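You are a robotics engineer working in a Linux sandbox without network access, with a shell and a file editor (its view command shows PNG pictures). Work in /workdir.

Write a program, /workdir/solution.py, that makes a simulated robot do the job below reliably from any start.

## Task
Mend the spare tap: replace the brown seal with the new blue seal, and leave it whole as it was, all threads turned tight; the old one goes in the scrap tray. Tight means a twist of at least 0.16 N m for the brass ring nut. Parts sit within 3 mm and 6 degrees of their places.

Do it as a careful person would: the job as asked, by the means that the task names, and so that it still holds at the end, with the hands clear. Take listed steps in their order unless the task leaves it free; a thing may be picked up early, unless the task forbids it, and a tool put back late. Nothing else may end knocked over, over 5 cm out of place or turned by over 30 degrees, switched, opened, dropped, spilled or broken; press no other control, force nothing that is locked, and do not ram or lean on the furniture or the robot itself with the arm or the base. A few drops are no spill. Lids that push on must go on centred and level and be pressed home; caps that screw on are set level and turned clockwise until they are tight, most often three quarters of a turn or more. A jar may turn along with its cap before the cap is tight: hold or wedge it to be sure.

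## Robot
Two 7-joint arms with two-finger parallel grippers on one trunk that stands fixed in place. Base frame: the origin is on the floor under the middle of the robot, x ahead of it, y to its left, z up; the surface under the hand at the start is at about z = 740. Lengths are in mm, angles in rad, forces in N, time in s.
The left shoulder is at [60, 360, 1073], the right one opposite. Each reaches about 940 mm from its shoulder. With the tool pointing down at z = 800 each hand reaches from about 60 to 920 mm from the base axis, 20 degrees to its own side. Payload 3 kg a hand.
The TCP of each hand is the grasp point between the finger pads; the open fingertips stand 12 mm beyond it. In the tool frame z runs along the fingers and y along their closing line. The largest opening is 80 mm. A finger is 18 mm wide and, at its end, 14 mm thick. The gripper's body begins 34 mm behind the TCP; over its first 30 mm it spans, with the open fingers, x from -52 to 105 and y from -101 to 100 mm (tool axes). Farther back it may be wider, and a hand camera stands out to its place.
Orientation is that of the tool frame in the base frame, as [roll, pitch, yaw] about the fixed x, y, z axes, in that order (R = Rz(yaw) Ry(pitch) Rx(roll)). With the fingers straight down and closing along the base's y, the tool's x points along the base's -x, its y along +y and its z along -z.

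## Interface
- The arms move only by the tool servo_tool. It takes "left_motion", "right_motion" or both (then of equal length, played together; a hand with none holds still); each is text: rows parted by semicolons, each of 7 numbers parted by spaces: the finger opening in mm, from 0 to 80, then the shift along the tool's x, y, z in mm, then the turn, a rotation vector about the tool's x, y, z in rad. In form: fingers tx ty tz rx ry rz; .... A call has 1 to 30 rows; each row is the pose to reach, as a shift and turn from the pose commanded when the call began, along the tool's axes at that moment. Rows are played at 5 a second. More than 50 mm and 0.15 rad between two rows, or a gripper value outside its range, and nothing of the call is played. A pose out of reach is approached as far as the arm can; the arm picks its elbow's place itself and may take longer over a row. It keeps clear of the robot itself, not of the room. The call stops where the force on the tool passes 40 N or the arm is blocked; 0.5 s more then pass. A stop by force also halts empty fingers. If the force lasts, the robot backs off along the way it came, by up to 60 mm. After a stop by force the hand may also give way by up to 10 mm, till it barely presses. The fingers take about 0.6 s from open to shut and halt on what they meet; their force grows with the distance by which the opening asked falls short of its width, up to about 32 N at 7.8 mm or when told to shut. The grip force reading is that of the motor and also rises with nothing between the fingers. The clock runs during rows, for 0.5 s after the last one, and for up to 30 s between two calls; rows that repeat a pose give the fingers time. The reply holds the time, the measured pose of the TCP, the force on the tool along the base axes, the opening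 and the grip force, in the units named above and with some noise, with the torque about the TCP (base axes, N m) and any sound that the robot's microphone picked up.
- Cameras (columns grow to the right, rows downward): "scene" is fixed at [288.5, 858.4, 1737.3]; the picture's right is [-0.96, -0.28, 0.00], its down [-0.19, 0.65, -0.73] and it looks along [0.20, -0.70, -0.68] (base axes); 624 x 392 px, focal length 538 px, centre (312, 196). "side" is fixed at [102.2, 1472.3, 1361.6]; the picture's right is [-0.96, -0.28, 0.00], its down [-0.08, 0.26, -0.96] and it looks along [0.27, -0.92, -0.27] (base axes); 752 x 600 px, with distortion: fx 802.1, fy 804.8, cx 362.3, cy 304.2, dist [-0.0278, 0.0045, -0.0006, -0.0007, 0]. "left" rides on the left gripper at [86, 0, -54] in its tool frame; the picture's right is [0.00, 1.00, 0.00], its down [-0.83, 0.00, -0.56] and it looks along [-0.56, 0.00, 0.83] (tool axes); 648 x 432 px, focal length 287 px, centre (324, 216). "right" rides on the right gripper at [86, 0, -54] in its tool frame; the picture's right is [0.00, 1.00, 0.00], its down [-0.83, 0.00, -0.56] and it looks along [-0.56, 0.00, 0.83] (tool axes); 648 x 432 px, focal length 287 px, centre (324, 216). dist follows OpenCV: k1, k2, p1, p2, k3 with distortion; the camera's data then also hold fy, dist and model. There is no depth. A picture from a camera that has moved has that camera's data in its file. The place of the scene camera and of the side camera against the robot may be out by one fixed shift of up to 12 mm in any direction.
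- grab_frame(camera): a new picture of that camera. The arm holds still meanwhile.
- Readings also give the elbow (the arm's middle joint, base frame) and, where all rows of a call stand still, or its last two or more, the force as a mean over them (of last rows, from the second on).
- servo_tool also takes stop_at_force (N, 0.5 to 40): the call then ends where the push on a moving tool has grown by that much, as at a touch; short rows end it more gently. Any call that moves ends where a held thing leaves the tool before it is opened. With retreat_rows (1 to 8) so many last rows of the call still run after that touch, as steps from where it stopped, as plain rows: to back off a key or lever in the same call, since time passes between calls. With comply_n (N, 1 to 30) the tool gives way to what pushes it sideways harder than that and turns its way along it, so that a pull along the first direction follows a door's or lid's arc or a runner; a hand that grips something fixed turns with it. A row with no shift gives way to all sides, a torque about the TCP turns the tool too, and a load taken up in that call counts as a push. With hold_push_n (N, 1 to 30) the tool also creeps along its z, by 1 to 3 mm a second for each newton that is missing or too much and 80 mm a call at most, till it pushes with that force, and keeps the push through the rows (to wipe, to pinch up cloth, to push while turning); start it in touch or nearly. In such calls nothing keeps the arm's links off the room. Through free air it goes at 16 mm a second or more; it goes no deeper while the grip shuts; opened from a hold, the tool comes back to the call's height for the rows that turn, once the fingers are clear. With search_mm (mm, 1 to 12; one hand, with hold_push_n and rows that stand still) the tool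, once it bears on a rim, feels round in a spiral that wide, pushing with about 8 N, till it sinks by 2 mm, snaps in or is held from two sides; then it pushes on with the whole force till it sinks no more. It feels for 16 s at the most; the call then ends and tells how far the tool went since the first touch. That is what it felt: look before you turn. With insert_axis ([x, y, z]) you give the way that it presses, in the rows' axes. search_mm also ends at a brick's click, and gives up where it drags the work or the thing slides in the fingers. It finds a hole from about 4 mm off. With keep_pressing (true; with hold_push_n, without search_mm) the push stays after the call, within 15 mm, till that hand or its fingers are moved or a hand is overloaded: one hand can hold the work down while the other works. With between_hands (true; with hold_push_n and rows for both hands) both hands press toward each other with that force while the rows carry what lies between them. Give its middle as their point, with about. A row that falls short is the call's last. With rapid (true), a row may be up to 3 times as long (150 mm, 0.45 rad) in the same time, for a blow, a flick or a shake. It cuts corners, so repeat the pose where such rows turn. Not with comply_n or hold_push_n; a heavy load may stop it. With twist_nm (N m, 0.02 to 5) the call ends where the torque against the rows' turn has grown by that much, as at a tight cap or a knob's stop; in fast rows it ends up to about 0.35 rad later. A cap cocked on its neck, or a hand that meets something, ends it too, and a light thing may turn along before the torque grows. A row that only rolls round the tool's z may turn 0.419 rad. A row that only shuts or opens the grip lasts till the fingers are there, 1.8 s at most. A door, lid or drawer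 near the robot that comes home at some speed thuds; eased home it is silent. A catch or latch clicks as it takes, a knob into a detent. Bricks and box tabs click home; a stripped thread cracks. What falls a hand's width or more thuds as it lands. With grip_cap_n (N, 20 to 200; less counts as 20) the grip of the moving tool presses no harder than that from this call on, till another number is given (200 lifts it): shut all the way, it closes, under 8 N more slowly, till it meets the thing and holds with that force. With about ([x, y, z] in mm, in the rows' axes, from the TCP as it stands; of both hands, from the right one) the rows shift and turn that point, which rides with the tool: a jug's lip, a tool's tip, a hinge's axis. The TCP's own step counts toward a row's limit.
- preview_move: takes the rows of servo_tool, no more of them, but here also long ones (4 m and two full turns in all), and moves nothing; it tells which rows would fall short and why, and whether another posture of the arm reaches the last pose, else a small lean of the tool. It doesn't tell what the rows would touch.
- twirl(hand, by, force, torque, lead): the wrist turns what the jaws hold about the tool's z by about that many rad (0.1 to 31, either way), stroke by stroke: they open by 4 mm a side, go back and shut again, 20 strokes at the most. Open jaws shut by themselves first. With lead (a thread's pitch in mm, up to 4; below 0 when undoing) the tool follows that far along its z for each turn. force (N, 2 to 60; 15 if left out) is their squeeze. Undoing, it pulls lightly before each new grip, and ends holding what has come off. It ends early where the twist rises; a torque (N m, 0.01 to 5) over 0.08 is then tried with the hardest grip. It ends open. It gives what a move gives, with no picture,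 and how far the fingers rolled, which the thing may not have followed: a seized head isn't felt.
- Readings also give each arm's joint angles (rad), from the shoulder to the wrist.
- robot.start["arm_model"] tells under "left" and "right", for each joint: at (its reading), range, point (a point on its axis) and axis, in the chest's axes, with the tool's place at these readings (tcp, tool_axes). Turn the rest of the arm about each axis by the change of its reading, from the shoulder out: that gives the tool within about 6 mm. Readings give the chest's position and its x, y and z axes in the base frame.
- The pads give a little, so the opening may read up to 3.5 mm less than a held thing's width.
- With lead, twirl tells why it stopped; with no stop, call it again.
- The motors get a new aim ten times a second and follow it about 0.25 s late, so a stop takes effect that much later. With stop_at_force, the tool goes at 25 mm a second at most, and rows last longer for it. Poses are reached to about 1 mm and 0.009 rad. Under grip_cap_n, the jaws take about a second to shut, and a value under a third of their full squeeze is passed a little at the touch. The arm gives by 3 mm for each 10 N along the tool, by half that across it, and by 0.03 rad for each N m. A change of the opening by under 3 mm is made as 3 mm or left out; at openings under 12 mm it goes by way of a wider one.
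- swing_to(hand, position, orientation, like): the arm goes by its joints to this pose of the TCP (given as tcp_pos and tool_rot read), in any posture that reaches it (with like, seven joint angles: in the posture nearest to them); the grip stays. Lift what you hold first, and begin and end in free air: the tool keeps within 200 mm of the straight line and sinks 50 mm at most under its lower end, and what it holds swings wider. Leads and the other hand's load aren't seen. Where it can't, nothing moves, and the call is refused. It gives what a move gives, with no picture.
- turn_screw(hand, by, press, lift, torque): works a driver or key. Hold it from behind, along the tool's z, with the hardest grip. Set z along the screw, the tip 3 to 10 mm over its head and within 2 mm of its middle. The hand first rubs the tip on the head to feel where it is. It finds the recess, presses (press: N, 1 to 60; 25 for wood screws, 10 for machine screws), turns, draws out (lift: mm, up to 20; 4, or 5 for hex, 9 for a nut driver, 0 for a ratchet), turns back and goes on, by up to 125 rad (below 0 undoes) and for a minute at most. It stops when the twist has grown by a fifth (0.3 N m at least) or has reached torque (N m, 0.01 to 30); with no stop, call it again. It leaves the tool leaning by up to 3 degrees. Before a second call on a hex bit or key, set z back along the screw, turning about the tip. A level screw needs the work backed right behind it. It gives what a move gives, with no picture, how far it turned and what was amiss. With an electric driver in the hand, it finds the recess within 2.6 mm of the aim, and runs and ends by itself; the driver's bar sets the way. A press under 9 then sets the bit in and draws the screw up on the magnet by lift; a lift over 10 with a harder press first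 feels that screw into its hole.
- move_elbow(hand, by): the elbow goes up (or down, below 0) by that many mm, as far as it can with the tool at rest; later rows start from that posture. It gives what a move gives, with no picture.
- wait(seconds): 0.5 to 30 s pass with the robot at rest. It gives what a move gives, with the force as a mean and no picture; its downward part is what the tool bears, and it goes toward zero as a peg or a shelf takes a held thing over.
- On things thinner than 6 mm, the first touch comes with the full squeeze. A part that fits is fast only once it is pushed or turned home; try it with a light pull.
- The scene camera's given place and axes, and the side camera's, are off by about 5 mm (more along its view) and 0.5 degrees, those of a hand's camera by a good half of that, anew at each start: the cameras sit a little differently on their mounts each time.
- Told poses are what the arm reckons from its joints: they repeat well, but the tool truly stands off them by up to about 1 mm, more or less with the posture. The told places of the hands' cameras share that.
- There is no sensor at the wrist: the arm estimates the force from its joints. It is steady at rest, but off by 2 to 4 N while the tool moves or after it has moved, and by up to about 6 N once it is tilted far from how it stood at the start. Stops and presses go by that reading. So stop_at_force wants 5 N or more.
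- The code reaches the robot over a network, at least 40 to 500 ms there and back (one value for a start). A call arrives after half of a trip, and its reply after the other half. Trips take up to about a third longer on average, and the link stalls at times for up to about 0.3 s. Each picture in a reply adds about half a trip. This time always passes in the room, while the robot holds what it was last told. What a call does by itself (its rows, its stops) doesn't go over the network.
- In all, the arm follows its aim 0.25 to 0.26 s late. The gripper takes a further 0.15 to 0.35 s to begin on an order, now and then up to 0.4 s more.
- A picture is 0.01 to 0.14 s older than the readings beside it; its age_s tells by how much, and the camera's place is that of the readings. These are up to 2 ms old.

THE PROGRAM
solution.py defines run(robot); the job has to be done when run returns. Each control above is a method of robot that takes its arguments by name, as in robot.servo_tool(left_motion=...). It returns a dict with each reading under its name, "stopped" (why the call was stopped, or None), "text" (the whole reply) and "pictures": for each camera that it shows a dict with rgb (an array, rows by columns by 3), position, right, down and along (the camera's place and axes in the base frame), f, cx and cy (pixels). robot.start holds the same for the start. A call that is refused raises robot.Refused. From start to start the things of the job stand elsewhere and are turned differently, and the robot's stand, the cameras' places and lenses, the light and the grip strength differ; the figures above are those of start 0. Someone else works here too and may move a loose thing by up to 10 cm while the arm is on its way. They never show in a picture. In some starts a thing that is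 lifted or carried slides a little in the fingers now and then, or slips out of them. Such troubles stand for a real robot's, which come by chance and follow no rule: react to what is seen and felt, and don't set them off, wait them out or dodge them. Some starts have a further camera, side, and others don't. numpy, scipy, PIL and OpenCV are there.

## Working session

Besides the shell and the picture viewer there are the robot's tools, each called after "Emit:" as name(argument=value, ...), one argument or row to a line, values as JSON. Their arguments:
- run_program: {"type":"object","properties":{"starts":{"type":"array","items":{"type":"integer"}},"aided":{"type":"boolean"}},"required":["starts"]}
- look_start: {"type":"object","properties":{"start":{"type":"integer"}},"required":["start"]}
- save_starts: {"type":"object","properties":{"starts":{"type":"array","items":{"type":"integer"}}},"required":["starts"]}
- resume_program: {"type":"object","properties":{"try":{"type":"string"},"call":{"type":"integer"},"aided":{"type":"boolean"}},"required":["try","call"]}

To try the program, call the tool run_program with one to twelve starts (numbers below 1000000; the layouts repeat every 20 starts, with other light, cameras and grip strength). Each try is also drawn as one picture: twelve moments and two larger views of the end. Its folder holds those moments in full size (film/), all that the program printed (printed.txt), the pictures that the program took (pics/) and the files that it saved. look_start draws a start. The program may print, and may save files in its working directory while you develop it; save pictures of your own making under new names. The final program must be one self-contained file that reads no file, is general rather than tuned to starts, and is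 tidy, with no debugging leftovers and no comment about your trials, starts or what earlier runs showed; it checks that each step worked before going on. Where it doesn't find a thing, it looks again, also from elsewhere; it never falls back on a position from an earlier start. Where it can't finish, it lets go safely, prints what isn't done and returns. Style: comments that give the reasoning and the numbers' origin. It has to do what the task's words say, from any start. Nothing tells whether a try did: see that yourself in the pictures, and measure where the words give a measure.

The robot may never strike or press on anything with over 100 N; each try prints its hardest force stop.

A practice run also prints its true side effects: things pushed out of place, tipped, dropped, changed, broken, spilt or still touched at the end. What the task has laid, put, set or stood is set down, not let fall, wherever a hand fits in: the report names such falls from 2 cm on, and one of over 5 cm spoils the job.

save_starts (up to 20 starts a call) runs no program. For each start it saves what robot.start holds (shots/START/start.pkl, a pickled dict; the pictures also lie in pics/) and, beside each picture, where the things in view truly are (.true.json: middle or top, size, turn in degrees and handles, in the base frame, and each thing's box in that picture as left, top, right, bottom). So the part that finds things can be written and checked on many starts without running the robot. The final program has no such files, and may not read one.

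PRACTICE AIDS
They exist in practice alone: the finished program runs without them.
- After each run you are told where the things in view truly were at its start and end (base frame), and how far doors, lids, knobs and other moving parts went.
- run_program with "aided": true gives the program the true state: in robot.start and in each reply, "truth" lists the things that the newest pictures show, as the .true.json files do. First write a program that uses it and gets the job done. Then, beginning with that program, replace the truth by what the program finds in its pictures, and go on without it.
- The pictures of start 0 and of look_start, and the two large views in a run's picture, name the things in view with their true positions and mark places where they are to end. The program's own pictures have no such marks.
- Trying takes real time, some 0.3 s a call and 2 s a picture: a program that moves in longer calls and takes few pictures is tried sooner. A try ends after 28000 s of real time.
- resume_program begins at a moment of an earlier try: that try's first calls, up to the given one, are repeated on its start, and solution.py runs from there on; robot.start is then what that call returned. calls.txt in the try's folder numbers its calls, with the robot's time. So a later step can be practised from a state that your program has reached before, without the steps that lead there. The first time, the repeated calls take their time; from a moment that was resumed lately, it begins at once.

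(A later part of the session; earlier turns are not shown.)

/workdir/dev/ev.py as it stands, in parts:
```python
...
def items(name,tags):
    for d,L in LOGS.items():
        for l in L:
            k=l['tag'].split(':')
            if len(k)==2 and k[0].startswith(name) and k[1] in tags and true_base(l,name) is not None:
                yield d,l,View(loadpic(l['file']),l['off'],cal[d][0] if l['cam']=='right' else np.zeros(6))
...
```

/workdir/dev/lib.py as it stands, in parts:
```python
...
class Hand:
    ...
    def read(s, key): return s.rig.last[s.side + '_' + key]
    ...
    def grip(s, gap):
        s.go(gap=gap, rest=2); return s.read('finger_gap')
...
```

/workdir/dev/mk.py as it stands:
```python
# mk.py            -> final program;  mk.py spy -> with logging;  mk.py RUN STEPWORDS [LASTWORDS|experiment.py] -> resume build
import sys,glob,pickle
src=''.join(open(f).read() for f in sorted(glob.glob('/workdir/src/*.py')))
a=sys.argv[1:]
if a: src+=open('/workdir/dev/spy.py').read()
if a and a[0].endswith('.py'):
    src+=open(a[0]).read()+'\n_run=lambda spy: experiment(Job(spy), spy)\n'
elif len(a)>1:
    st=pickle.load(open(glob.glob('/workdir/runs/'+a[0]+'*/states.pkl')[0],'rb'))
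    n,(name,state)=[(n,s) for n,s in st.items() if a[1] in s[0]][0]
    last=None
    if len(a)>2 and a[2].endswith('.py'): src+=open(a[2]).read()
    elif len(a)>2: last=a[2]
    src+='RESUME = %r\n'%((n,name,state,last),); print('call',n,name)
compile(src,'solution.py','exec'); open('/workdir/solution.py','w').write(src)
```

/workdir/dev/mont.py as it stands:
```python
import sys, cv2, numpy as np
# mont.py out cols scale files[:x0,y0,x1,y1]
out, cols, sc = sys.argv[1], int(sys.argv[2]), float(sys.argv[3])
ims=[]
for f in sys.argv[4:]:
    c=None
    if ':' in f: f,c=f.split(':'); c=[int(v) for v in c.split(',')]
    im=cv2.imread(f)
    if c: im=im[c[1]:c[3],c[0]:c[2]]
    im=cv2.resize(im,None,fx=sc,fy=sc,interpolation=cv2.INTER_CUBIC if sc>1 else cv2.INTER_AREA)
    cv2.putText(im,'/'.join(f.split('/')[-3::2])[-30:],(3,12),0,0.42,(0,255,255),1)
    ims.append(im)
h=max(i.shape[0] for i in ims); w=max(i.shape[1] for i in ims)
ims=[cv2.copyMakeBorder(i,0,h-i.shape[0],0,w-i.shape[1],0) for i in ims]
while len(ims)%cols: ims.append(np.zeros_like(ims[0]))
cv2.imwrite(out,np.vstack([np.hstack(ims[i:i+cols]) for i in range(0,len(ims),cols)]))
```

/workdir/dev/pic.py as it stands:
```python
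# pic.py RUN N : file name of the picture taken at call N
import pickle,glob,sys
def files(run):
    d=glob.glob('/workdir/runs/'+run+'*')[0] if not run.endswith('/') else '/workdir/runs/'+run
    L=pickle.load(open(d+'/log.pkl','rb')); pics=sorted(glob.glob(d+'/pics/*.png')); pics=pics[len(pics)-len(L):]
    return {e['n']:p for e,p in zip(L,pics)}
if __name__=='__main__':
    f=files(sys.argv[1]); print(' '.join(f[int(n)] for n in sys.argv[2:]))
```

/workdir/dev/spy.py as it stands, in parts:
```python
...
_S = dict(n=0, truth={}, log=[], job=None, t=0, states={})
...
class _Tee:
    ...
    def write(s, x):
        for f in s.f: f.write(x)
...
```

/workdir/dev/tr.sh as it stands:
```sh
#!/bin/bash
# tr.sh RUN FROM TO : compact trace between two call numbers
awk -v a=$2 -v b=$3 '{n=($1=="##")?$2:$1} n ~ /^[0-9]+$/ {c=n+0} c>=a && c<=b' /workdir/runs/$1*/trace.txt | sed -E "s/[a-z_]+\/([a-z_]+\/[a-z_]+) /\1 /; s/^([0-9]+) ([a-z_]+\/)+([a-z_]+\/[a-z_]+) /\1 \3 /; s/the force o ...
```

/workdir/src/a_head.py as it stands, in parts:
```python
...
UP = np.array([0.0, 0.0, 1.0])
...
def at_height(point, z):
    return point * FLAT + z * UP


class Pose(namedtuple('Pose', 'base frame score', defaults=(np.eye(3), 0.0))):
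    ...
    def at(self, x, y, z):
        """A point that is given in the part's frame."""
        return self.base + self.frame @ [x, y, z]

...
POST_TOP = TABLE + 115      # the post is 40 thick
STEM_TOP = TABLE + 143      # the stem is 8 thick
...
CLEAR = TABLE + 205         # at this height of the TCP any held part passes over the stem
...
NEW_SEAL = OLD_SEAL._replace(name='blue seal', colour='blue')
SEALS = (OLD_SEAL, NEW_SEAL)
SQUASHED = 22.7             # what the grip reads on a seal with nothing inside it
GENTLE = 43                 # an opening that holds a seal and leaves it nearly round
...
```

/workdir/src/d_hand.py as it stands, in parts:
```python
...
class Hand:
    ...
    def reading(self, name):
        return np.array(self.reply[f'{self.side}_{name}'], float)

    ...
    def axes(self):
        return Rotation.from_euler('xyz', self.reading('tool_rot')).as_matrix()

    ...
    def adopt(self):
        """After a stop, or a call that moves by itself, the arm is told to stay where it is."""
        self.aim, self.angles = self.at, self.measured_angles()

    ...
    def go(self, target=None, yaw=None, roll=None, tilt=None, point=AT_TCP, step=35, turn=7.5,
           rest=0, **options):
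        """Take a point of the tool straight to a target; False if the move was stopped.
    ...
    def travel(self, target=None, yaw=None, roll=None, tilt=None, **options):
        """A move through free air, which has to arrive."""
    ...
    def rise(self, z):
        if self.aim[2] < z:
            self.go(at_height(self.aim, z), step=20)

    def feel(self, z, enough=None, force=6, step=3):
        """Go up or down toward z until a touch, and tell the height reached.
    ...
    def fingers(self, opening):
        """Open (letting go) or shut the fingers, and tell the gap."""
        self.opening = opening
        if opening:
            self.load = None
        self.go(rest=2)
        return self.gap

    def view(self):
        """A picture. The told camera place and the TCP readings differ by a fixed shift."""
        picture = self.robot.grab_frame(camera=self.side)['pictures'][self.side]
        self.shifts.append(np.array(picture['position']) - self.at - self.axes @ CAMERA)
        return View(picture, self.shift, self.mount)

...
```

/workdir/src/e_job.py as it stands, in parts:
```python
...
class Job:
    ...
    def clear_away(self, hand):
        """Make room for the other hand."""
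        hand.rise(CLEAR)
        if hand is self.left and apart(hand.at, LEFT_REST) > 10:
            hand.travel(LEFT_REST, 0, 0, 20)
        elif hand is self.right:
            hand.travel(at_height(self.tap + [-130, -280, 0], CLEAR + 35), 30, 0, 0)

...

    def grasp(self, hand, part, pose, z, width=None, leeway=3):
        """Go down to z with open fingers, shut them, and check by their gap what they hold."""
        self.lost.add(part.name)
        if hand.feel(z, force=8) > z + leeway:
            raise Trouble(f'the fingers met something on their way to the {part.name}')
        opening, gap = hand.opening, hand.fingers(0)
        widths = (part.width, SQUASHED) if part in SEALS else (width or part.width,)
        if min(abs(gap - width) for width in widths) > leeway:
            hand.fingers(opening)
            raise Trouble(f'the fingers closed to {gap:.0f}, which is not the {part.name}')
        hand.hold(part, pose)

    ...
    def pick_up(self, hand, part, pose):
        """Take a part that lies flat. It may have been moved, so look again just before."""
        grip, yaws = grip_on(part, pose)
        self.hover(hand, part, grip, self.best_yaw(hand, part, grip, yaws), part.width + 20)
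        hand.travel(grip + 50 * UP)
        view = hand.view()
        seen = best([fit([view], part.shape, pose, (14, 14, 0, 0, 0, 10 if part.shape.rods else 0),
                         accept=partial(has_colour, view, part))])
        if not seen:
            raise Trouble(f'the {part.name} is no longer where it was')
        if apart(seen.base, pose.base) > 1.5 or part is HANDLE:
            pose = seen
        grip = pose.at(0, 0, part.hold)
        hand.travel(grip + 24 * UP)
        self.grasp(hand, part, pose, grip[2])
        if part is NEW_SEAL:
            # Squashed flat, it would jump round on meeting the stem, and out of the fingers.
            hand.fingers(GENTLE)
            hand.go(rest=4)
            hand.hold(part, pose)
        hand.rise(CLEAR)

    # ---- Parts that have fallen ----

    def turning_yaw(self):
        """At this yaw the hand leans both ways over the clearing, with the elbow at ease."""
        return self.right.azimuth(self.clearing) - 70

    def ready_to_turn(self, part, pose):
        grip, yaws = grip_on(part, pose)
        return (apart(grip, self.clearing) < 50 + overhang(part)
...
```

```bash
cd /workdir; dev/tr.sh 056_start22 120 200 200
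```

```text
120 lift_spout/rise r t255 [-51.6 34.7 945.2] [145.5 -0. -2. ] F [0.9 0.1 -4. ] gap 18.9 E265,-403,1322 
121 carry/travel r t258 [22.7 -201.6 946.8] [-160.3 -0.2 -2.3] F [-1.4 0. -3.2] gap 18.9 E268,-496,1284 
122 check_load/view PIC right
 load spout moved [-2.4 0.2 3.8] axis [0.4 -0.3] head -160.4 score 0.64 base z 907.9 ERR [-2. -0.3 2.4] true tilt 0 yaw -160.0
123 carry/travel r t261 [20.2 -201.4 830. ] [-159.8 -0.6 -2.7] F [-0.5 -0.7 -2.6] gap 18.9 E300,-510,1234 
124 hang_spout/view PIC right
125 carry/travel r t262 [20.8 -201.9 830.7] [-159.8 -0.6 -2.7] F [-0.9 -0.5 -3.4] gap 18.9 E300,-510,1234 
126 lower/feel r t264 [21.2 -201.6 817.1] [-159.8 -0.6 -2.7] F [1.1 -1. -1.8] gap 18.9 E305,-510,1226 {f6} 
127 hang_spout/view PIC right
128 lower/feel r t267 [21.2 -201.7 793.6] [-159.8 -0.6 -2.7] F [0.1 -1.4 -2.7] gap 18.9 E313,-511,1214 {f6} r10 TOUCH 
129 lower/feel r t269 [21.5 -201.7 793.5] [-159.8 -0.6 -2.7] F [-0.7 -0.7 -3. ] gap 18.9 E313,-511,1214 {f6} r3 TOUCH 
130 release/fingers r t270 [20.6 -201.3 793.5] [-159.8 -0.6 -2.7] F [-0.8 -1.1 -0.5] gap 45.0 E312,-511,1215 
131 release/rise r t272 [20.8 -201.3 944. ] [-159.8 -0.7 -2.7] F [0.3 -1.1 0.1] gap 45.0 E268,-495,1286 
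## 131 put the brown seal in the scrap tray
132 clear_away/travel r t278 [-123. -276.1 978.8] [37.4 -0. -0.3] F [-0.7 -0.8 -1. ] gap 45.0 E145,-386,1387 
133 clear_away/travel r t278 [-130.1 -279.8 979.7] [30.3 -0. -0.3] F [-0.5 -0.7 -0.6] gap 45.0 E142,-381,1389 
134 look_down/travel l t282 [-18. 213.2 991.4] [105. 0.2 22.2] F [-0.7 1.2 -0.2] gap 80.0 E242,266,1326 
135 look_down/view PIC left
136 clear_away/travel r t283 [-130. -279.8 980.1] [30.4 -0. -0.3] F [-0.5 -1.2 -1.4] gap 45.0 E142,-381,1389 
137 lift_old_seal/travel l t284 [-30.9 115.9 1000.5] [104.9 -0.3 44.9] F [-0.5 1.8 -1.4] gap 76.0 E255,259,1315 
138 lift_old_seal/travel l t286 [-2.2 5.2 930. ] [104.9 -0. 60. ] F [0.9 -0.1 -1.7] gap 76.0 E321,218,1208 
139 lift_old_seal/travel l t288 [-1.2 4.2 821.4] [104.9 -0. 60.1] F [-0.8 0.4 -0.3] gap 76.0 E341,208,1135 
140 grasp/feel l t290 [-1.9 4.5 806.4] [104.9 -0. 60.1] F [0.4 -0.8 -0.9] gap 76.0 E342,206,1124 {f8} 
141 grasp/fingers l t292 [-1.7 4.6 806.5] [104.9 -0. 60. ] F [0.4 -0.8 -1. ] gap 49.6 E342,206,1124 
142 scrap_old_seal/lift_old_seal l t295 [-2. 4.4 877. ] [104.9 -0. 60. ] F [-0.7 -0.9 -2.7] gap 49.6 E334,213,1173 
143 scrap_old_seal/lift_old_seal l t296 [-4.1 11.1 877.3] [104.9 -0. 60. ] F [-0.4 -1.6 -0.7] gap 49.6 E334,220,1179 
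144 lift_old_seal/feel l t298 [-4. 11.6 870.4] [105. -0.1 60.1] F [0. -0.6 -0.2] gap 49.6 E337,220,1174 {f5} r6 TOUCH 
145 lift_old_seal/fingers l t300 [-4. 11.6 870.4] [105. -0.1 60.1] F [-0.2 -0.4 -0.9] gap 59.5 E337,220,1174 
146 lift_old_seal/travel l t300 [-3. 8.3 864.5] [105. -0.1 60.1] F [-2.6 0.4 -1. ] gap 59.5 E337,216,1168 
147 grasp/feel l t302 [-3.4 7.9 848.4] [105. -0.1 60.1] F [-0.4 -0.3 0.1] gap 59.5 E340,214,1158 {f8} 
148 grasp/fingers l t304 [-3.3 8. 848.4] [105. -0. 60.1] F [-0.3 -0.4 0.2] gap 49.9 E340,214,1158 
149 scrap_old_seal/lift_old_seal l t306 [-2.5 5.9 863.4] [104.9 0. 60. ] F [-4.1 2.5 -4.2] gap 49.9 E337,213,1166 
150 lift_old_seal/rise l t308 [-3. 5.4 944.6] [105. -0. 60.1] F [-0.9 0.1 -1.9] gap 23.2 E318,220,1216 
151 carry/travel l t310 [72.3 206.8 871. ] [104.7 -0.1 18.1] F [-0.4 0.4 -0.5] gap 23.2 E321,219,1211 
152 scrap_old_seal/view PIC left
 load brown seal moved [0. 0. 0.] axis [0.1 0.1] head 104.7 score 0.00 base z 853.0 
153 carry/travel l t311 [71.8 206.8 787.5] [104.8 -0.2 18.3] F [0.6 0.7 -0.6] gap 23.2 E336,214,1163 
154 lower/feel l t314 [71.7 206.6 758.7] [104.7 -0.1 18.2] F [0.3 0.7 0.3] gap 23.2 E342,212,1144 {f6} r10 TOUCH 
155 release/fingers l t316 [71.7 206.6 758.7] [104.7 -0.1 18.2] F [0.4 0.6 0.5] gap 56.1 E342,212,1144 
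156 release/rise l t319 [71.4 207.3 944.8] [104.7 -0.1 18.2] F [-0.8 0. -0.7] gap 56.1 E306,227,1242 
157 scrap_old_seal/view PIC left
## 157 put on the blue seal
158 clear_away/travel l t323 [-203.9 580.5 1078.9] [-0.5 -0. 19.9] F [2.6 0.5 -0.3] gap 56.1 E87,370,1398 
159 look_down/travel r t325 [-152.4 50.3 991. ] [24.1 -0.2 21.8] F [1. -2.5 -0.3] gap 77.8 E228,-364,1352 
160 look_down/view PIC right
161 look_round/travel r t330 [-122.7 85.5 919.7] [-32.4 0.5 3.4] F [0.1 -1. -0.5] gap 77.8 E230,-348,1352 
162 look_round/view PIC right
163 look_round/travel r t334 [-95.4 17.6 919.5] [77.5 -0.3 3. ] F [-0.9 0.4 -1.1] gap 77.8 E246,-411,1336 
164 look_round/view PIC right
 @164 blue seal at [-83. 61. 752.] err [0. 0.8 0. ] lean 0/0 head -0/-109 score 0.82
165 hover/rise r t336 [-95.4 17.8 945.4] [77.8 -0.3 3. ] F [-0.7 -1.1 -0.7] gap 69.8 E232,-407,1347 
166 hover/travel r t339 [-83. 61.2 945.3] [0.2 0.1 -0. ] F [-1.3 -0.8 -1. ] gap 69.8 E239,-368,1345 
167 pick_up/travel r t341 [-83.6 61.9 816.7] [0.4 0.1 -0. ] F [-1.1 -0.6 -0.4] gap 69.8 E305,-371,1288 
168 pick_up/view PIC right
169 pick_up/travel r t342 [-83.5 59.1 790.2] [0.3 0.1 0. ] F [0.7 -1.1 -1.1] gap 69.8 E317,-369,1274 
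170 grasp/feel r t344 [-83.5 59.9 766.3] [0.3 0.1 0. ] F [-0.5 -0.1 -0.3] gap 69.8 E327,-364,1259 {f8} 
171 grasp/fingers r t347 [-83.5 59.9 766.5] [0.3 0.1 0. ] F [-0.5 -0.1 0.2] gap 22.9 E327,-364,1259 
172 pick_up/fingers r t349 [-83.5 59.9 766.6] [0.3 0.1 0. ] F [-0.4 -0.2 0.2] gap 43.4 E327,-364,1259 
173 fetch/pick_up r t350 [-83.5 59.9 766.7] [0.3 0.1 0. ] F [-0.7 -0.1 0.6] gap 43.4 E327,-365,1261 
174 pick_up/rise r t353 [-83.1 59.5 944.8] [0.3 0.1 0. ] F [0.4 0.3 -1.2] gap 43.1 E238,-368,1346 
175 put_on_new_seal/travel r t356 [0.1 0.7 944.5] [-89.8 -0.1 0. ] F [-0.8 -0.7 -1. ] gap 43.1 E273,-359,1319 
176 carry/travel r t357 [0.4 0.3 902.5] [-89.6 -0. -0. ] F [-1.5 -0.3 -0.6] gap 43.1 E289,-358,1305 
177 lower/feel r t359 [0.1 0.2 881.8] [-89.6 -0.1 0. ] F [-0.4 -0.1 0. ] gap 43.1 E295,-353,1299 {f6} 
178 put_on_new_seal/fingers r t361 [0.1 0.3 881.8] [-89.6 -0. -0. ] F [-0.3 -0.3 0.1] gap 8.1 E295,-353,1299 
179 fingers/fingers r t362 [0.1 0.3 881.8] [-89.6 -0. -0. ] F [-0.5 -0.3 0. ] gap 8.1 E295,-353,1299 
Trying to put on the blue seal: the blue seal slipped out of the fingers.
180 let_go/fingers r t364 [0.1 0.3 881.8] [-89.6 -0. -0. ] F [-0.3 -0.2 0.2] gap 75.6 E295,-353,1299 
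181 let_go/rise r t365 [-0.3 0.4 944.8] [-89.6 -0.1 0. ] F [1.4 -0.1 -0.8] gap 75.6 E270,-351,1322 
182 look_round/travel r t369 [-7. 0.9 944.2] [-10.8 0.1 3.2] F [0.4 -0.5 -0.1] gap 75.6 E279,-380,1313 
183 look_round/view PIC right
184 look_round/travel r t374 [0.4 -6.5 944.1] [99.5 -0.1 3.1] F [1. 0. 0.6] gap 75.6 E292,-427,1292 
185 look_round/view PIC right
186 look_down/rise r t401 [1.2 -6.9 944.5] [99.2 -0. 3.1] F [0.8 0.1 -0.4] gap 75.6 E292,-426,1292 
187 look_down/travel r t403 [0.2 0.2 990.1] [94.1 0.1 21.9] F [-0.4 -0.6 -0.2] gap 75.6 E289,-374,1304 
188 look_down/view PIC right
189 look_round/travel r t408 [-137.3 63. 918.5] [-2.9 -0.1 2.9] F [0. -0.1 -0.4] gap 75.6 E217,-356,1359 
190 look_round/view PIC right
191 look_round/travel r t412 [-73.7 12.7 918.3] [107.2 -0.4 3.5] F [-0.2 0.4 -1.8] gap 75.6 E260,-427,1322 
192 look_round/view PIC right
 @192 blue seal at [-87. 58. 752.] err [-0.4 0.3 0. ] lean 0/0 head 0/-91 score 0.83
193 hover/rise r t415 [-74.1 14. 945.1] [107.1 -0.1 3.3] F [-0.9 0.3 -2.1] gap 69.8 E249,-424,1332 
194 hover/travel r t418 [-86.7 58.2 945.2] [-0.5 -0.1 -0.2] F [0.2 -1. 0. ] gap 69.8 E232,-363,1350 
195 pick_up/travel r t420 [-86.8 58.6 815.9] [-0.3 -0.1 -0.1] F [1.5 -0.5 -0.8] gap 69.8 E302,-366,1293 
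196 pick_up/view PIC right
197 pick_up/travel r t421 [-86.1 58.2 789.6] [-0.4 -0.1 -0.1] F [0.9 0.9 0.3] gap 69.8 E315,-366,1277 
198 grasp/feel r t423 [-86.8 58.1 766.1] [-0.4 -0.1 -0.1] F [-0.3 0.8 -0.6] gap 69.8 E325,-362,1263 {f8} 
199 grasp/fingers r t425 [-86.8 58.4 767.4] [-0.4 -0.1 -0.2] F [-1. -0.4 3.6] gap 23.2 E325,-362,1263 r2 the force on the tool passed its limit at 40 N (the readings are fr 
200 pick_up/fingers r t427 [-86.7 58.3 766.4] [-0.4 -0.1 -0.2] F [-0.2 -0.3 -0.8] gap 43.4 E324,-363,1262 
```

```bash
cd /workdir; python - <<'E'
import re
p='src/e_job.py'; s=open(p).read()
old=s[s.index("        self.grasp(hand, part, pose, grip[2])\n        if part is NEW_SEAL:"):s.index("    # ---- Parts that have fallen")]
new='''        # Squashed flat, the new seal would jump round on meeting the stem, and out of the fingers.
        self.grasp(hand, part, pose, grip[2], gentle=part is NEW_SEAL)
        hand.rise(CLEAR)

'''
s=s.replace(old,new)
s=s.replace('''    def grasp(self, hand, part, pose, z, width=None, leeway=3):''','''    def grasp(self, hand, part, pose, z, width=None, leeway=3, gentle=False):''')
s=s.replace('''        opening, gap = hand.opening, hand.fingers(0)
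        widths = (part.width, SQUASHED) if part in SEALS else (width or part.width,)
        if min(abs(gap - width) for width in widths) > leeway:''','''        opening, gap = hand.opening, hand.fingers(GENTLE if gentle else 0)
        widths = (part.width, SQUASHED) if part in SEALS else (width or part.width,)
        if not gentle and min(abs(gap - width) for width in widths) > leeway:''')
open(p,'w').write(s)
E
python dev/mk.py 056_start22 "put on the blue seal"
```

```text
call 157 put on the blue seal
```

Emit:
resume_program(
  try="056_start22",
  call=157,
  aided=true,
)

```text
start 22: the program ran to its end; ended at 896 s after 202 calls; force stops 0; side effects: mt cartridge is still touched; picture: runs/057_start22/film.png
truly, at the start (base frame, mm): foot gasket middle [685.0, -200.0, 777.0], turned -90.0 degrees; foot flange middle [685.0, -200.0, 785.0], turned -90.0 degrees; blue seal middle [602.0, -139.0, 756.0], turned -109.0 degrees; swivel spout middle [621.0, -155.0, 839.0], turned 145.0 degrees; slip ring middle [685.0, -199.0, 840.0], turned -90.0 degrees; dome cover middle [685.0, -200.0, 856.0], turned -90.0 degrees; chrome handle middle [685.0, -237.0, 887.0], turned -90.0 degrees; brown seal middle [685.0, -200.0, 795.0], turned -90.0 degrees; scrap top [755.0, 10.0, 744.0], turned -90.0 degrees; swan neck spout middle [675.0, 280.0, 810.0], turned -90.0 degrees; blue knob middle [575.0, 290.0, 753.0], turned -90.0 degrees; clear housing middle [565.0, 380.0, 804.0], turned -90.0 degrees; clear housing middle [665.0, 380.0, 804.0], turned -90.0 degrees; ring rest middle [625.0, -73.0, 746.0], turned -109.0 degrees; scrap tray middle [755.0, 10.0, 751.0], turned -90.0 degrees; clear housing middle [765.0, 380.0, 804.0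], turned -90.0 degrees
truly, at the end (base frame, mm): foot gasket middle [685.0, -200.0, 777.0], turned -90.0 degrees; foot flange middle [685.0, -200.0, 785.0], turned -90.0 degrees; blue seal middle [603.0, -135.0, 756.0], turned -82.0 degrees; swivel spout middle [691.0, -407.0, 791.0], turned -160.0 degrees; slip ring middle [535.0, -293.0, 744.0], turned -137.0 degrees; valve cartridge middle [685.0, -199.0, 853.0], turned -90.0 degrees; brass ring nut middle [535.0, -370.0, 748.0], turned -104.0 degrees; dome cover middle [534.0, -445.0, 752.0], turned -145.0 degrees; chrome handle middle [535.0, -557.0, 758.0], turned -90.0 degrees; brown seal middle [756.0, 11.0, 748.0], turned -89.0 degrees; scrap top [755.0, 10.0, 744.0], turned -90.0 degrees; ring rest middle [627.0, -68.0, 746.0], turned -109.0 degrees; leaflet middle [926.0, -227.0, 873.0], turned -89.0 degrees; scrap tray middle [755.0, 10.0, 751.0], turned -90.0 degrees; clear housing middle [565.0, 380.0, 804.0], turned -90.0 degrees; clear housing middle [665.0, 380.0, 804.0], turned -90.0 degrees
  @164 blue seal at [-83.  61. 752.] err [-0.1  0.7  0. ] lean 0/0 head -0/-109 score 0.83
Trying to put on the blue seal: the blue seal slipped out of the fingers.
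  @190 blue seal at [-85.  61. 752.] err [-0.4  0.9  0. ] lean 0/0 head 0/-86 score 0.81
Trying to put on the blue seal: the blue seal slipped out of the fingers.
  @216 blue seal at [-84.  61. 752.] err [-0.5  0.6  0. ] lean 0/0 head 0/-80 score 0.82
Trying to put on the blue seal: the blue seal slipped out of the fingers.
  @242 blue seal at [-83.  66. 752.] err [-0.7  0.2  0. ] lean 0/0 head -0/-77 score 0.82
Trying to put on the blue seal: the blue seal slipped out of the fingers.
  @268 blue seal at [-84.  67. 752.] err [-0.8  0.1  0. ] lean 0/0 head -0/-74 score 0.84
Trying to put on the blue seal: the blue seal slipped out of the fingers.
  @294 blue seal at [-83.  68. 752.] err [0.4 1.  0. ] lean 0/0 head -0/-76 score 0.81
Trying to put on the blue seal: the blue seal slipped out of the fingers.
  @320 blue seal at [-83.  67. 752.] err [-0.5  0.8  0. ] lean 0/0 head 0/-75 score 0.83
Trying to put on the blue seal: the blue seal slipped out of the fingers.
  @346 blue seal at [-83.  65. 752.] err [-1.   0.2  0. ] lean 0/0 head 0/-81 score 0.82
Trying to put on the blue seal: the blue seal slipped out of the fingers.
FAILED put on the blue seal
t=896 calls=359
```

```bash
cd /workdir; dev/tr.sh 057_start22 164 182 200; grep -h "finger_force\|grip" runs/057_start22/calls.txt | head; sed -n 165,180p runs/057_start22/calls.txt | cut -c1-200; ls runs | sed -n 50,70p; for r in 051 052 053 054 055; do echo $r; cat runs/${r}_start22/printed.txt | head -30; done; cat dev/x3.py
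```

```text
164 look_round/view PIC right
 @164 blue seal at [-83. 61. 752.] err [-0.1 0.7 0. ] lean 0/0 head -0/-109 score 0.83
165 hover/rise r t337 [-95.6 16.9 944.8] [77.6 -0.1 2.9] F [-0.6 -0.9 0.2] gap 69.8 E231,-406,1347 
166 hover/travel r t340 [-83.2 61.4 945.6] [-0. 0.2 -0.1] F [-0.2 -0.1 -1.6] gap 69.8 E238,-367,1345 
167 pick_up/travel r t342 [-83.8 62.1 816.3] [0.1 0.2 -0.1] F [-1.6 -0.5 -0.4] gap 69.8 E305,-368,1289 
168 pick_up/view PIC right
169 pick_up/travel r t343 [-83. 61.9 791.1] [0.1 0.2 -0.1] F [-0.7 0.1 -0.9] gap 69.8 E317,-366,1275 
170 grasp/feel r t345 [-82.8 61.9 765.8] [0.1 0.2 -0.2] F [0. -0.4 0. ] gap 69.8 E328,-362,1260 {f8} 
171 grasp/fingers r t347 [-82.9 61.8 766.1] [0.1 0.2 -0.2] F [-0.4 -1.3 1.7] gap 43.1 E328,-362,1260 
172 pick_up/rise r t350 [-83.7 61.1 944.5] [0.1 0.2 -0.2] F [-1.3 -0.7 -1.4] gap 42.8 E238,-370,1346 
173 put_on_new_seal/travel r t353 [-0.4 0.4 944.8] [-89.8 0. 0.1] F [-1.5 -0.4 -1.5] gap 42.8 E272,-358,1321 
174 carry/travel r t354 [-0.2 0.1 900.9] [-89.6 0.4 -0.2] F [-0.4 -0.2 -0.5] gap 42.8 E287,-358,1307 
175 lower/feel r t356 [0.1 -0.2 881.1] [-89.6 0.4 -0.2] F [-0.9 -1.1 -0.3] gap 42.8 E295,-352,1300 {f6} 
176 put_on_new_seal/fingers r t358 [-0.1 -0. 881. ] [-89.6 0.4 -0.2] F [-0.9 -0.9 -0.3] gap 8.1 E295,-352,1300 
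177 fingers/fingers r t359 [-0.1 -0. 881. ] [-89.6 0.4 -0.2] F [-0.8 -1.1 -0.2] gap 8.1 E295,-352,1300 
Trying to put on the blue seal: the blue seal slipped out of the fingers.
178 let_go/fingers r t361 [-0.1 -0. 880.9] [-89.6 0.4 -0.2] F [-0.8 -1.1 -0.5] gap 75.6 E295,-352,1300 
179 let_go/rise r t363 [-0.2 -0.4 945.1] [-89.6 0.4 -0.2] F [-0.7 -0.1 -1.8] gap 75.6 E270,-352,1323 
180 look_round/travel r t366 [-6.3 0.2 944.7] [-10.9 0.1 3.1] F [1. 0. -0.6] gap 75.6 E279,-381,1313 
181 look_round/view PIC right
182 look_round/travel r t371 [0.6 -6.5 944.1] [99.3 -0.2 3.2] F [0.6 0.7 -0.1] gap 75.6 E292,-424,1293 
165 337.3 s servo_tool
166 340.1 s servo_tool
167 341.6 s servo_tool
168 341.7 s grab_frame
169 342.8 s servo_tool
170 345.2 s servo_tool
171 347.4 s servo_tool
172 349.9 s servo_tool
173 352.9 s servo_tool
174 354.0 s servo_tool
175 356.0 s servo_tool
176 357.9 s servo_tool
177 359.1 s servo_tool
178 361.0 s servo_tool
179 362.6 s servo_tool
180 366.2 s servo_tool
041_start14
041_start15
041_start7
041_start9
042_start11
042_start4
043_start4
044_start11
044_start4
045_start11
045_start4
046_start11
046_start13
046_start16
046_start17
046_start18
046_start6
046_start7
046_start9
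047_start7
048_start1
051
[([682.0, -197.0, 882.0], 48, -99.0, [51.0, 51.0, 8.0])] None None
0 45.3 28.0 None
[([682.0, -196.0, 882.0], 55, -102.0, [51.0, 51.0, 8.0])] None None
76 76.3 0.1 None
[([667.0, -200.0, 882.0], 56, -103.0, [51.0, 51.0, 8.0])] None None
0 45.6 28.3 None
[([682.0, -196.0, 882.0], 56, -103.0, [51.0, 51.0, 8.0])] None None
76 76.3 0.0 None
[([667.0, -200.0, 882.0], 57, -103.0, [51.0, 51.0, 8.0])] None None
052
46 shut gap 49.6 force 11.3 in hand [-6.9  0.2 11. ] z 795.0 tilt 0 None
on stem gap 49.6 force 10.7 in hand [-6.  -0.2 10.5] z 859.0 tilt 0 None
off gap 45.9 force 0.1 in hand [-70.7   9.1  47. ] z 852.0 tilt 43 None
later gap 45.9 force 0.1 in hand [-70.4   9.2  46.9] z 852.0 tilt 43 None
back gap 45.9 force 0.0 in hand [-45.6   8.9  32.4] z 852.0 tilt 43 None
t=300 calls=142
053
43 shut gap 50.2 force 21.9 in hand [ 5.1  0.2 -0.2] z 853.0 tilt 40 None
  off gap 42.2 force 0.4 in hand [-7.7 -0.7  7.8] z 917.0 tilt 40 None
  later gap 42.2 force 0.5 in hand [-8.6 -0.4  7. ] z 917.0 tilt 40 None
  back gap 48.0 force 17.1 in hand [-7.4 -0.7  7. ] z 876.0 tilt 39 None
40 shut gap 49.6 force 28.1 in hand [ 5.1 -0.4  5.3] z 852.0 tilt 46 None
  off gap 40.0 force 1.0 in hand [-5.1 -0.5 11. ] z 921.0 tilt 45 None
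  later gap 40.0 force 0.4 in hand [-4.4  0.6 10.7] z 921.0 tilt 45 None
  back gap 45.0 force 15.7 in hand [-5.5  0.1 11.5] z 879.0 tilt 48 None
40 shut gap 40.3 force 0.0 in hand [15.3  3.6 25.4] z 852.0 tilt 39 None
  off gap 40.3 force 0.0 in hand [-33.4   0.5  51.8] z 853.0 tilt 32 None
  later gap 40.3 force 0.0 in hand [-33.4   1.   52. ] z 853.0 tilt 32 None
  back gap 40.3 force 0.0 in hand [ 1.9  0.9 30.9] z 853.0 tilt 32 None
36 shut gap 38.4 force 5.5 in hand [17.4  0.7 26.4] z 853.0 tilt 32 None
  off gap 36.3 force 0.0 in hand [-49.2   0.5  56.8] z 852.0 tilt 38 None
  later gap 36.3 force 0.1 in hand [-50.8   0.5  56.4] z 852.0 tilt 38 None
  back gap 36.3 force 0.1 in hand [-13.9  -0.6  35.9] z 852.0 tilt 38 None
36 shut gap 36.3 force 0.1 in hand [ 0.7  0.3 31.2] z 852.0 tilt 38 None
  off gap 36.3 force 0.1 in hand [-48.9   0.4  56.5] z 852.0 tilt 38 None
  later gap 36.3 force 0.0 in hand [-49.5   0.7  56.3] z 852.0 tilt 38 None
  back gap 36.3 force 0.0 in hand [-13.8  -0.3  35.4] z 852.0 tilt 38 None
30 shut gap 32.9 force 8.7 in hand [ 2.1 -0.  31.8] z 853.0 tilt 32 None
  off gap 29.8 force 0.0 in hand [-60.7  -0.1  61.2] z 853.0 tilt 32 None
  later gap 29.8 force 0.0 in hand [-61.7  -0.7  61.6] z 853.0 tilt 32 None
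  back gap 29.8 force 0.1 in hand [-25.6  -0.2  40.9] z 853.0 tilt 32 None
t=400 calls=210
054
step 12      gap 23.6 z 912 -> 23.6 slide 8.5 in hand [-2.6 -0.2  3.5] tilt 40 | back  39.1
step 20 STOP gap 42.5 z 869 -> 42.2 slide -0.4 in hand [ 0.9  1.9 -1.9] tilt 47
t=317 calls=148
055
step 20      gap 23.2 z 924 -> 23.2 slide 7.7 in hand [-1.6  0.1  3.6] tilt 40
      relaxed 43.4 [-37.9   1.2  21.9]
step 12      gap 23.2 z 913 -> 23.2 slide 9.9 in hand [-5.2 -0.1  3.6] tilt 37
      relaxed 43.4 [-38.6  -5.7  24.6]
step 30 STOP gap 55.5 z 860 -> 38.8 slide 21.7 in hand [-8.9 -8.7 15. ] tilt 46
t=337 calls=160

def experiment(job, robot):
    hand = job.left; hand.adopt(); hand.angles[0] = 105
    def T():
        hand.view(); t = [v for k, v in _S['truth'].items() if 'brown' in k][0]
        return np.array(t['centre'], float), t['tilt']
    axis = job.tap; back = toward(105)
    for step in (20, 12, 30) * 6:
        hand.opening = 0; hand.go(rest=3); c0, _ = T(); o0 = c0 - hand.at
        if hand.gap < 45: print('lost', c0 - axis); break
        hand.go(at_height(axis + 6 * back, POST_TOP + 9), step=4)
        way = hand.axes.T @ UP
        n = int(np.ceil(48 / step))
        st = hand.play([[*way * step * (k + 1), 0, 0, 0] for k in range(n)]); g = hand.gap; z = hand.at[2]; hand.adopt()
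        hand.go(at_height(hand.aim, 920), rest=1); c, tilt = T(); o = c - hand.at
        line = 'step %d %s gap %.1f z %.0f -> %.1f slide %.1f in hand %s tilt %d' % (step, 'STOP' if st else '    ', g, z, hand.gap, o0[2] - o[2], hand.axes.T @ o, tilt)
        if not 20 < hand.gap < 26: print(line); break
        print(line)
        hand.go(at_height(axis + 9 * back - o, 920)); hand.go(at_height(hand.aim, 893 - o[2]), step=4)
        hand.opening = 43; hand.go(rest=3); c, tilt = T(); print('      relaxed', hand.gap, hand.axes.T @ (c - hand.at))
        if c[2] > 870: hand.go(at_height(hand.aim, 858 + hand.at[2] - c[2]), step=4, stop_at_force=5)
        hand.opening = 64; hand.go(rest=3); c, tilt = T()
        if c[2] < 830:
            hand.go(at_height(axis + 5 * back, 806.5), step=10); hand.fingers(0)
            hand.go(at_height(axis + 5 * back, POST_TOP + 22), step=6); hand.go(at_height(axis + 13 * back, POST_TOP + 22), step=4)
            hand.feel(POST_TOP + 5, POST_TOP + 20, force=5, step=2); hand.fingers(60); c, tilt = T()
        hand.go(at_height(c, POST_TOP - 6), step=4)
```

```bash
cd /workdir; cat > dev/x4.py <<'E'

def experiment(job, robot):
    hand = job.right
    def T():
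        hand.view(); t = [v for k, v in _S['truth'].items() if 'blue seal' in k][0]
        return np.array(t['centre'], float), t['tilt']
    job.clear_away(job.left)
    hand.opening = 70
    hand.travel(np.array([602., -139, 900]), 0, 0, 0)
    for yaw, z, opening in ((0, 766, 43), (0, 766, 38), (0, 766, 32), (0, 764, 43), (-19, 766, 43), (71, 766, 43), (71, 763, 43), (71, 766, 36), (71, 766, 0), (-19, 766, 0)):
        c, _ = T()
        hand.travel(at_height(c, 800), yaw); hand.feel(z, force=8); zz = hand.at[2]
        hand.opening = opening; hand.go(rest=4); g0, f0 = hand.gap, hand.reading('finger_force'); Fz = hand.reading('force')[2]; c0, t0 = T()
        st = hand.go(hand.aim + 12 * UP, step=6); c1, t1 = T()
        print('yaw %d z %.1f open %d: gap %.1f f %.1f Fz %.1f  seal %s -> gap %.1f f %.1f seal %s tilt %d' % (yaw, zz, opening, g0, f0, Fz, c0 - c, hand.gap, hand.reading('finger_force'), c1 - c, t1), st)
        if c1[2] > c[2] + 4: hand.go(hand.aim - (c1[2] - c[2] - 1) * UP, step=4, stop_at_force=6)
        hand.fingers(70); hand.rise(800)
E
python dev/mk.py 056_start22 "put on the blue seal" dev/x4.py;  python dev/mont.py /tmp/m.png 2 1 $(python dev/pic.py 057_start22 162 168)
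```

```text
call 157 put on the blue seal
```

Emit:
resume_program(
  try="056_start22",
  call=157,
  aided=true,
)

```text
start 22: the program ran to its end; ended at 387 s after 52 calls; force stops 1, the hardest at 56 N; side effects: none; picture: runs/058_start22/film.png
truly, at the start (base frame, mm): foot gasket middle [685.0, -200.0, 777.0], turned -90.0 degrees; foot flange middle [685.0, -200.0, 785.0], turned -90.0 degrees; blue seal middle [602.0, -139.0, 756.0], turned -109.0 degrees; swivel spout middle [621.0, -155.0, 839.0], turned 145.0 degrees; slip ring middle [685.0, -199.0, 840.0], turned -90.0 degrees; dome cover middle [685.0, -200.0, 856.0], turned -90.0 degrees; chrome handle middle [685.0, -237.0, 887.0], turned -90.0 degrees; brown seal middle [685.0, -200.0, 795.0], turned -90.0 degrees; scrap top [755.0, 10.0, 744.0], turned -90.0 degrees; swan neck spout middle [675.0, 280.0, 810.0], turned -90.0 degrees; blue knob middle [575.0, 290.0, 753.0], turned -90.0 degrees; clear housing middle [565.0, 380.0, 804.0], turned -90.0 degrees; clear housing middle [665.0, 380.0, 804.0], turned -90.0 degrees; ring rest middle [625.0, -73.0, 746.0], turned -109.0 degrees; scrap tray middle [755.0, 10.0, 751.0], turned -90.0 degrees; clear housing middle [765.0, 380.0, 804.0], turned -90.0 degrees
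truly, at the end (base frame, mm): foot gasket middle [685.0, -200.0, 777.0], turned -90.0 degrees; foot flange middle [685.0, -200.0, 785.0], turned -90.0 degrees; blue seal middle [600.0, -137.0, 756.0], turned -96.0 degrees; swivel spout middle [691.0, -407.0, 791.0], turned -160.0 degrees; slip ring middle [535.0, -293.0, 744.0], turned -137.0 degrees; valve cartridge middle [685.0, -199.0, 853.0], turned -90.0 degrees; brass ring nut middle [535.0, -370.0, 748.0], turned -104.0 degrees; dome cover middle [534.0, -445.0, 752.0], turned -145.0 degrees; chrome handle middle [535.0, -557.0, 758.0], turned -90.0 degrees; brown seal middle [756.0, 11.0, 748.0], turned -89.0 degrees; scrap top [755.0, 10.0, 744.0], turned -90.0 degrees; ring rest middle [625.0, -64.0, 746.0], turned -109.0 degrees; scrap tray middle [755.0, 10.0, 751.0], turned -90.0 degrees; clear housing middle [565.0, 380.0, 804.0], turned -90.0 degrees; clear housing middle [665.0, 380.0, 804.0], turned -90.0 degrees; leaflet middle [926.0, -227.0, 873.0], turned -89.0 degrees
yaw 0 z 766.0 open 43: gap 43.1 f 0.2 Fz -0.3  seal [0. 1. 0.] -> gap 43.1 f 1.2 seal [0. 1. 0.] tilt 0 True
yaw 0 z 766.1 open 38: gap 38.1 f 1.5 Fz 0.5  seal [0. 0. 0.] -> gap 38.1 f 0.9 seal [-1.  0. 12.] tilt 0 True
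yaw 0 z 766.5 open 32: gap 32.9 f 2.3 Fz 0.1  seal [0. 1. 0.] -> gap 32.9 f 1.8 seal [-1.  0. 11.] tilt 0 True
yaw 0 z 764.3 open 43: gap 43.1 f 0.2 Fz 0.6  seal [0. 1. 0.] -> gap 43.1 f 0.5 seal [0. 0. 6.] tilt 0 True
yaw -19 z 765.2 open 43: gap 43.4 f 1.3 Fz 0.0  seal [0. 0. 0.] -> gap 42.8 f 0.0 seal [-1.  0.  0.] tilt 0 True
Traceback (most recent call last):
  File "solution.py", line 1642, in run
    else: _resume(spy)
          ~~~~~~~^^^^^
  File "solution.py", line 1649, in _resume
    if 'experiment' in globals(): return experiment(job, spy)
                                         ~~~~~~~~~~^^^^^^^^^^
  File "solution.py", line 1664, in experiment
    hand.travel(at_height(c, 800), yaw); hand.feel(z, force=8); zz = hand.at[2]
    ~~~~~~~~~~~^^^^^^^^^^^^^^^^^^^^^^^^
  File "solution.py", line 748, in travel
    raise Trouble(f'the {self.side} hand met something on its way')
<run_path>.Trouble: the right hand met something on its way
t=387 calls=209
```

View /tmp/m.png

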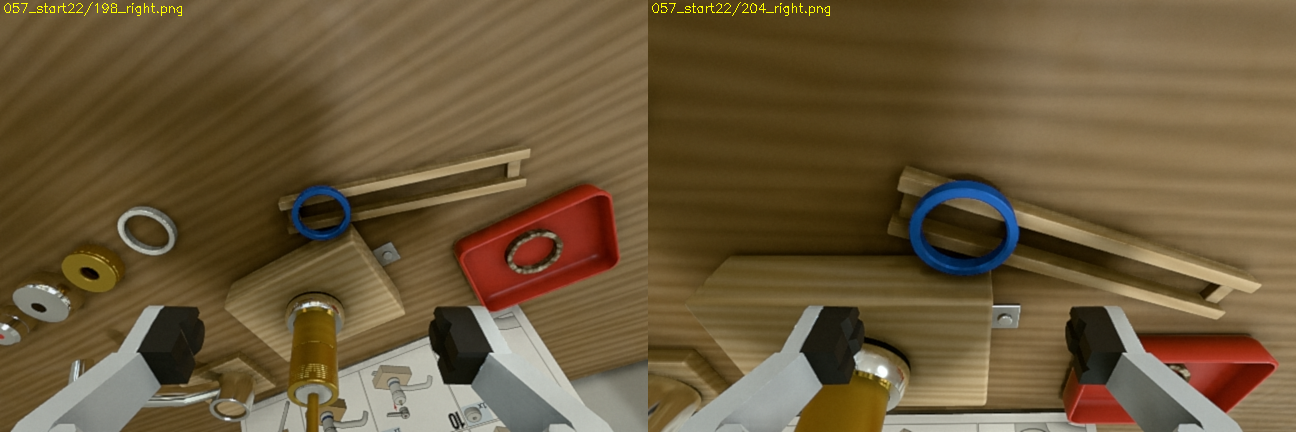

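```bash
cd /workdir; cat > dev/x4.py <<'E'

def experiment(job, robot):
    hand = job.right
    def T():
        hand.view(); t = [v for k, v in _S['truth'].items() if 'blue seal' in k][0]
        return np.array(t['centre'], float), t['tilt']
    job.clear_away(job.left)
    hand.opening = 70
    hand.travel(np.array([602., -139, 900]), 0, 0, 0)
    spot = job.tap + [-230, 0, 740]
    c, _ = T()
    rng = np.random.default_rng(0)
    for opening in (36, 0, 39, 32) * 7:
        hand.travel(at_height(c, c[2] + 40), 0); hand.feel(c[2] + 9.5, force=8)
        hand.opening = opening; hand.go(rest=3); g0 = hand.gap
        hand.rise(CLEAR); hand.travel(at_height(job.tap, CLEAR), -60); c1, t1 = T(); o1 = hand.axes.T @ (c1 - hand.at)
        hand.travel(at_height(job.tap + [*rng.normal(0, 1, 2), 0], STEM_TOP + 18)); ok = hand.go(at_height(hand.aim, POST_TOP + 26), step=3, stop_at_force=6); g1 = hand.gap; z1 = hand.at[2]
        hand.adopt(); hand.fingers(0); c2, t2 = T(); o2 = hand.axes.T @ (c2 - hand.at)
        print('open %d gap %.1f: air %s tilt %d | %s z %.0f gap %.1f -> %.1f %s tilt %d' % (opening, g0, o1, t1, 'ok' if ok else 'STOP', z1, g1, hand.gap, o2, t2))
        if hand.gap < 45: break
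        hand.opening = 40; hand.go(rest=2)
        hand.rise(CLEAR); hand.travel(at_height(spot, CLEAR), 0); hand.travel(at_height(spot, 775)); hand.feel(755); hand.fingers(70); hand.rise(830)
        c, t = T()
        if c[2] > 760 or t > 5: print('lost', c, t); break
E
python dev/mk.py 056_start22 "put on the blue seal" dev/x4.py
```

```text
call 157 put on the blue seal
```

Emit:
resume_program(
  try="056_start22",
  call=157,
  aided=true,
)

```text
start 22: the program ran to its end; ended at 348 s after 17 calls; force stops 0; side effects: none; picture: runs/059_start22/film.png
truly, at the start (base frame, mm): foot gasket middle [685.0, -200.0, 777.0], turned -90.0 degrees; foot flange middle [685.0, -200.0, 785.0], turned -90.0 degrees; blue seal middle [602.0, -139.0, 756.0], turned -109.0 degrees; swivel spout middle [621.0, -155.0, 839.0], turned 145.0 degrees; slip ring middle [685.0, -199.0, 840.0], turned -90.0 degrees; dome cover middle [685.0, -200.0, 856.0], turned -90.0 degrees; chrome handle middle [685.0, -237.0, 887.0], turned -90.0 degrees; brown seal middle [685.0, -200.0, 795.0], turned -90.0 degrees; scrap top [755.0, 10.0, 744.0], turned -90.0 degrees; swan neck spout middle [675.0, 280.0, 810.0], turned -90.0 degrees; blue knob middle [575.0, 290.0, 753.0], turned -90.0 degrees; clear housing middle [565.0, 380.0, 804.0], turned -90.0 degrees; clear housing middle [665.0, 380.0, 804.0], turned -90.0 degrees; ring rest middle [625.0, -73.0, 746.0], turned -109.0 degrees; scrap tray middle [755.0, 10.0, 751.0], turned -90.0 degrees; clear housing middle [765.0, 380.0, 804.0], turned -90.0 degrees
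truly, at the end (base frame, mm): foot gasket middle [685.0, -200.0, 777.0], turned -90.0 degrees; foot flange middle [685.0, -200.0, 785.0], turned -90.0 degrees; blue seal middle [691.0, -195.0, 852.0], turned -171.0 degrees; swivel spout middle [691.0, -407.0, 791.0], turned -160.0 degrees; slip ring middle [535.0, -293.0, 744.0], turned -137.0 degrees; valve cartridge middle [685.0, -199.0, 853.0], turned -90.0 degrees; brass ring nut middle [535.0, -370.0, 748.0], turned -104.0 degrees; dome cover middle [534.0, -445.0, 752.0], turned -145.0 degrees; chrome handle middle [535.0, -557.0, 758.0], turned -90.0 degrees; brown seal middle [756.0, 11.0, 748.0], turned -89.0 degrees; scrap top [755.0, 10.0, 744.0], turned -90.0 degrees; clear housing middle [565.0, 380.0, 804.0], turned -90.0 degrees; clear housing middle [665.0, 380.0, 804.0], turned -90.0 degrees; ring rest middle [625.0, -75.0, 746.0], turned -109.0 degrees; blue knob middle [575.0, 290.0, 753.0], turned -90.0 degrees; swan neck spout middle [675.0, 280.0, 810.0], turned -90.0 degrees
open 36 gap 36.3: air [-0.1 -0.7 10.8] tilt 0 | ok z 881 gap 49.3 -> 49.9 [-0.6 -0.2 10.4] tilt 1
Traceback (most recent call last):
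  File "solution.py", line 1642, in run
    else: _resume(spy)
          ~~~~~~~^^^^^
  File "solution.py", line 1649, in _resume
    if 'experiment' in globals(): return experiment(job, spy)
                                         ~~~~~~~~~~^^^^^^^^^^
  File "solution.py", line 1674, in experiment
    hand.rise(CLEAR); hand.travel(at_height(spot, CLEAR), 0); hand.travel(at_height(spot, 775)); hand.feel(755); hand.fingers(70); hand.rise(830)
                      ~~~~~~~~~~~^^^^^^^^^^^^^^^^^^^^^^^^^^^
  File "solution.py", line 752, in travel
    raise Trouble(f'the {self.side} hand cannot reach its goal')
<run_path>.Trouble: the right hand cannot reach its goal
t=348 calls=174
```

```bash
cd /workdir; dev/tr.sh 059_start22 160 182 240
```

```text
160 experiment/T/view PIC right
161 experiment/travel r t327 [-83.2 60.2 795.5] [0.2 0.1 0.1] F [-1. -0.1 0.1] gap 69.8 E312,-360,1280 
162 experiment/feel r t330 [-83. 60.6 765.8] [0.2 0.1 -0. ] F [0.2 -1. -0.4] gap 69.8 E326,-355,1263 {f8} 
163 experiment r t332 [-83.1 60.8 766.5] [0.2 0.2 -0. ] F [0.4 -1.3 0.8] gap 36.3 E325,-356,1263 
164 experiment/rise r t334 [-83.8 59.7 944.7] [0.3 0.2 -0.2] F [0. 0.3 -1.1] gap 36.3 E234,-360,1348 
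165 experiment/travel r t336 [0.1 0.1 944.8] [-59.6 0.2 -0.3] F [-1. 0.4 -0.2] gap 36.3 E273,-360,1321 
166 experiment/T/view PIC right
167 experiment/travel r t338 [0.4 -0.3 901.5] [-59.5 0.3 -0.3] F [0.4 -1. -0.2] gap 36.3 E289,-361,1305 
168 experiment r t340 [0.3 0.3 881.3] [-59.5 0.3 -0.3] F [-1.1 -1. 0.2] gap 49.3 E297,-359,1298 {f6} 
169 experiment/fingers r t341 [0.4 0.2 881.4] [-59.5 0.3 -0.3] F [-0.9 -0.9 0. ] gap 49.9 E297,-359,1298 
170 experiment/T/view PIC right
open 36 gap 36.3: air [-0.1 -0.7 10.8] tilt 0 | ok z 881 gap 49.3 -> 49.9 [-0.6 -0.2 10.4] tilt 1
171 experiment r t343 [0.4 0.2 881.4] [-59.5 0.3 -0.3] F [-0.8 -0.7 -0.1] gap 49.9 E297,-359,1298 
172 experiment/rise r t344 [0.5 0.2 922.5] [-59.5 0.1 -0.1] F [0.4 -0.4 -1.7] gap 35.6 E282,-363,1312 r3 the held thing left the tool; the commanded pose is now the measure 
173 experiment/rise r t345 [0.5 0.6 986.7] [-59.5 0.1 -0.1] F [0.6 0.3 -1.4] gap 39.7 E259,-360,1332 
174 experiment/travel r t348 [-229.4 0.1 987.4] [-0. 0.6 0. ] F [-0.8 0.4 -2.6] gap 39.7 E42,-305,1395 
Traceback (most recent call last):
 File "solution.py", line 1642, in run
 else: _resume(spy)
 ~~~~~~~^^^^^
 File "solution.py", line 1649, in _resume
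 if 'experiment' in globals(): return experiment(job, spy)
 ~~~~~~~~~~^^^^^^^^^^
 File "solution.py", line 1674, in experiment
 hand.rise(CLEAR); hand.travel(at_height(spot, CLEAR), 0); hand.travel(at_height(spot, 775)); hand.feel(755); hand.fingers(70); hand.rise(830)
 ~~~~~~~~~~~^^^^^^^^^^^^^^^^^^^^^^^^^^^
 File "solution.py", line 752, in travel
 raise Trouble(f'the {self.side} hand cannot reach its goal')
<run_path>.Trouble: the right hand cannot reach its goal
t=348 calls=174
```

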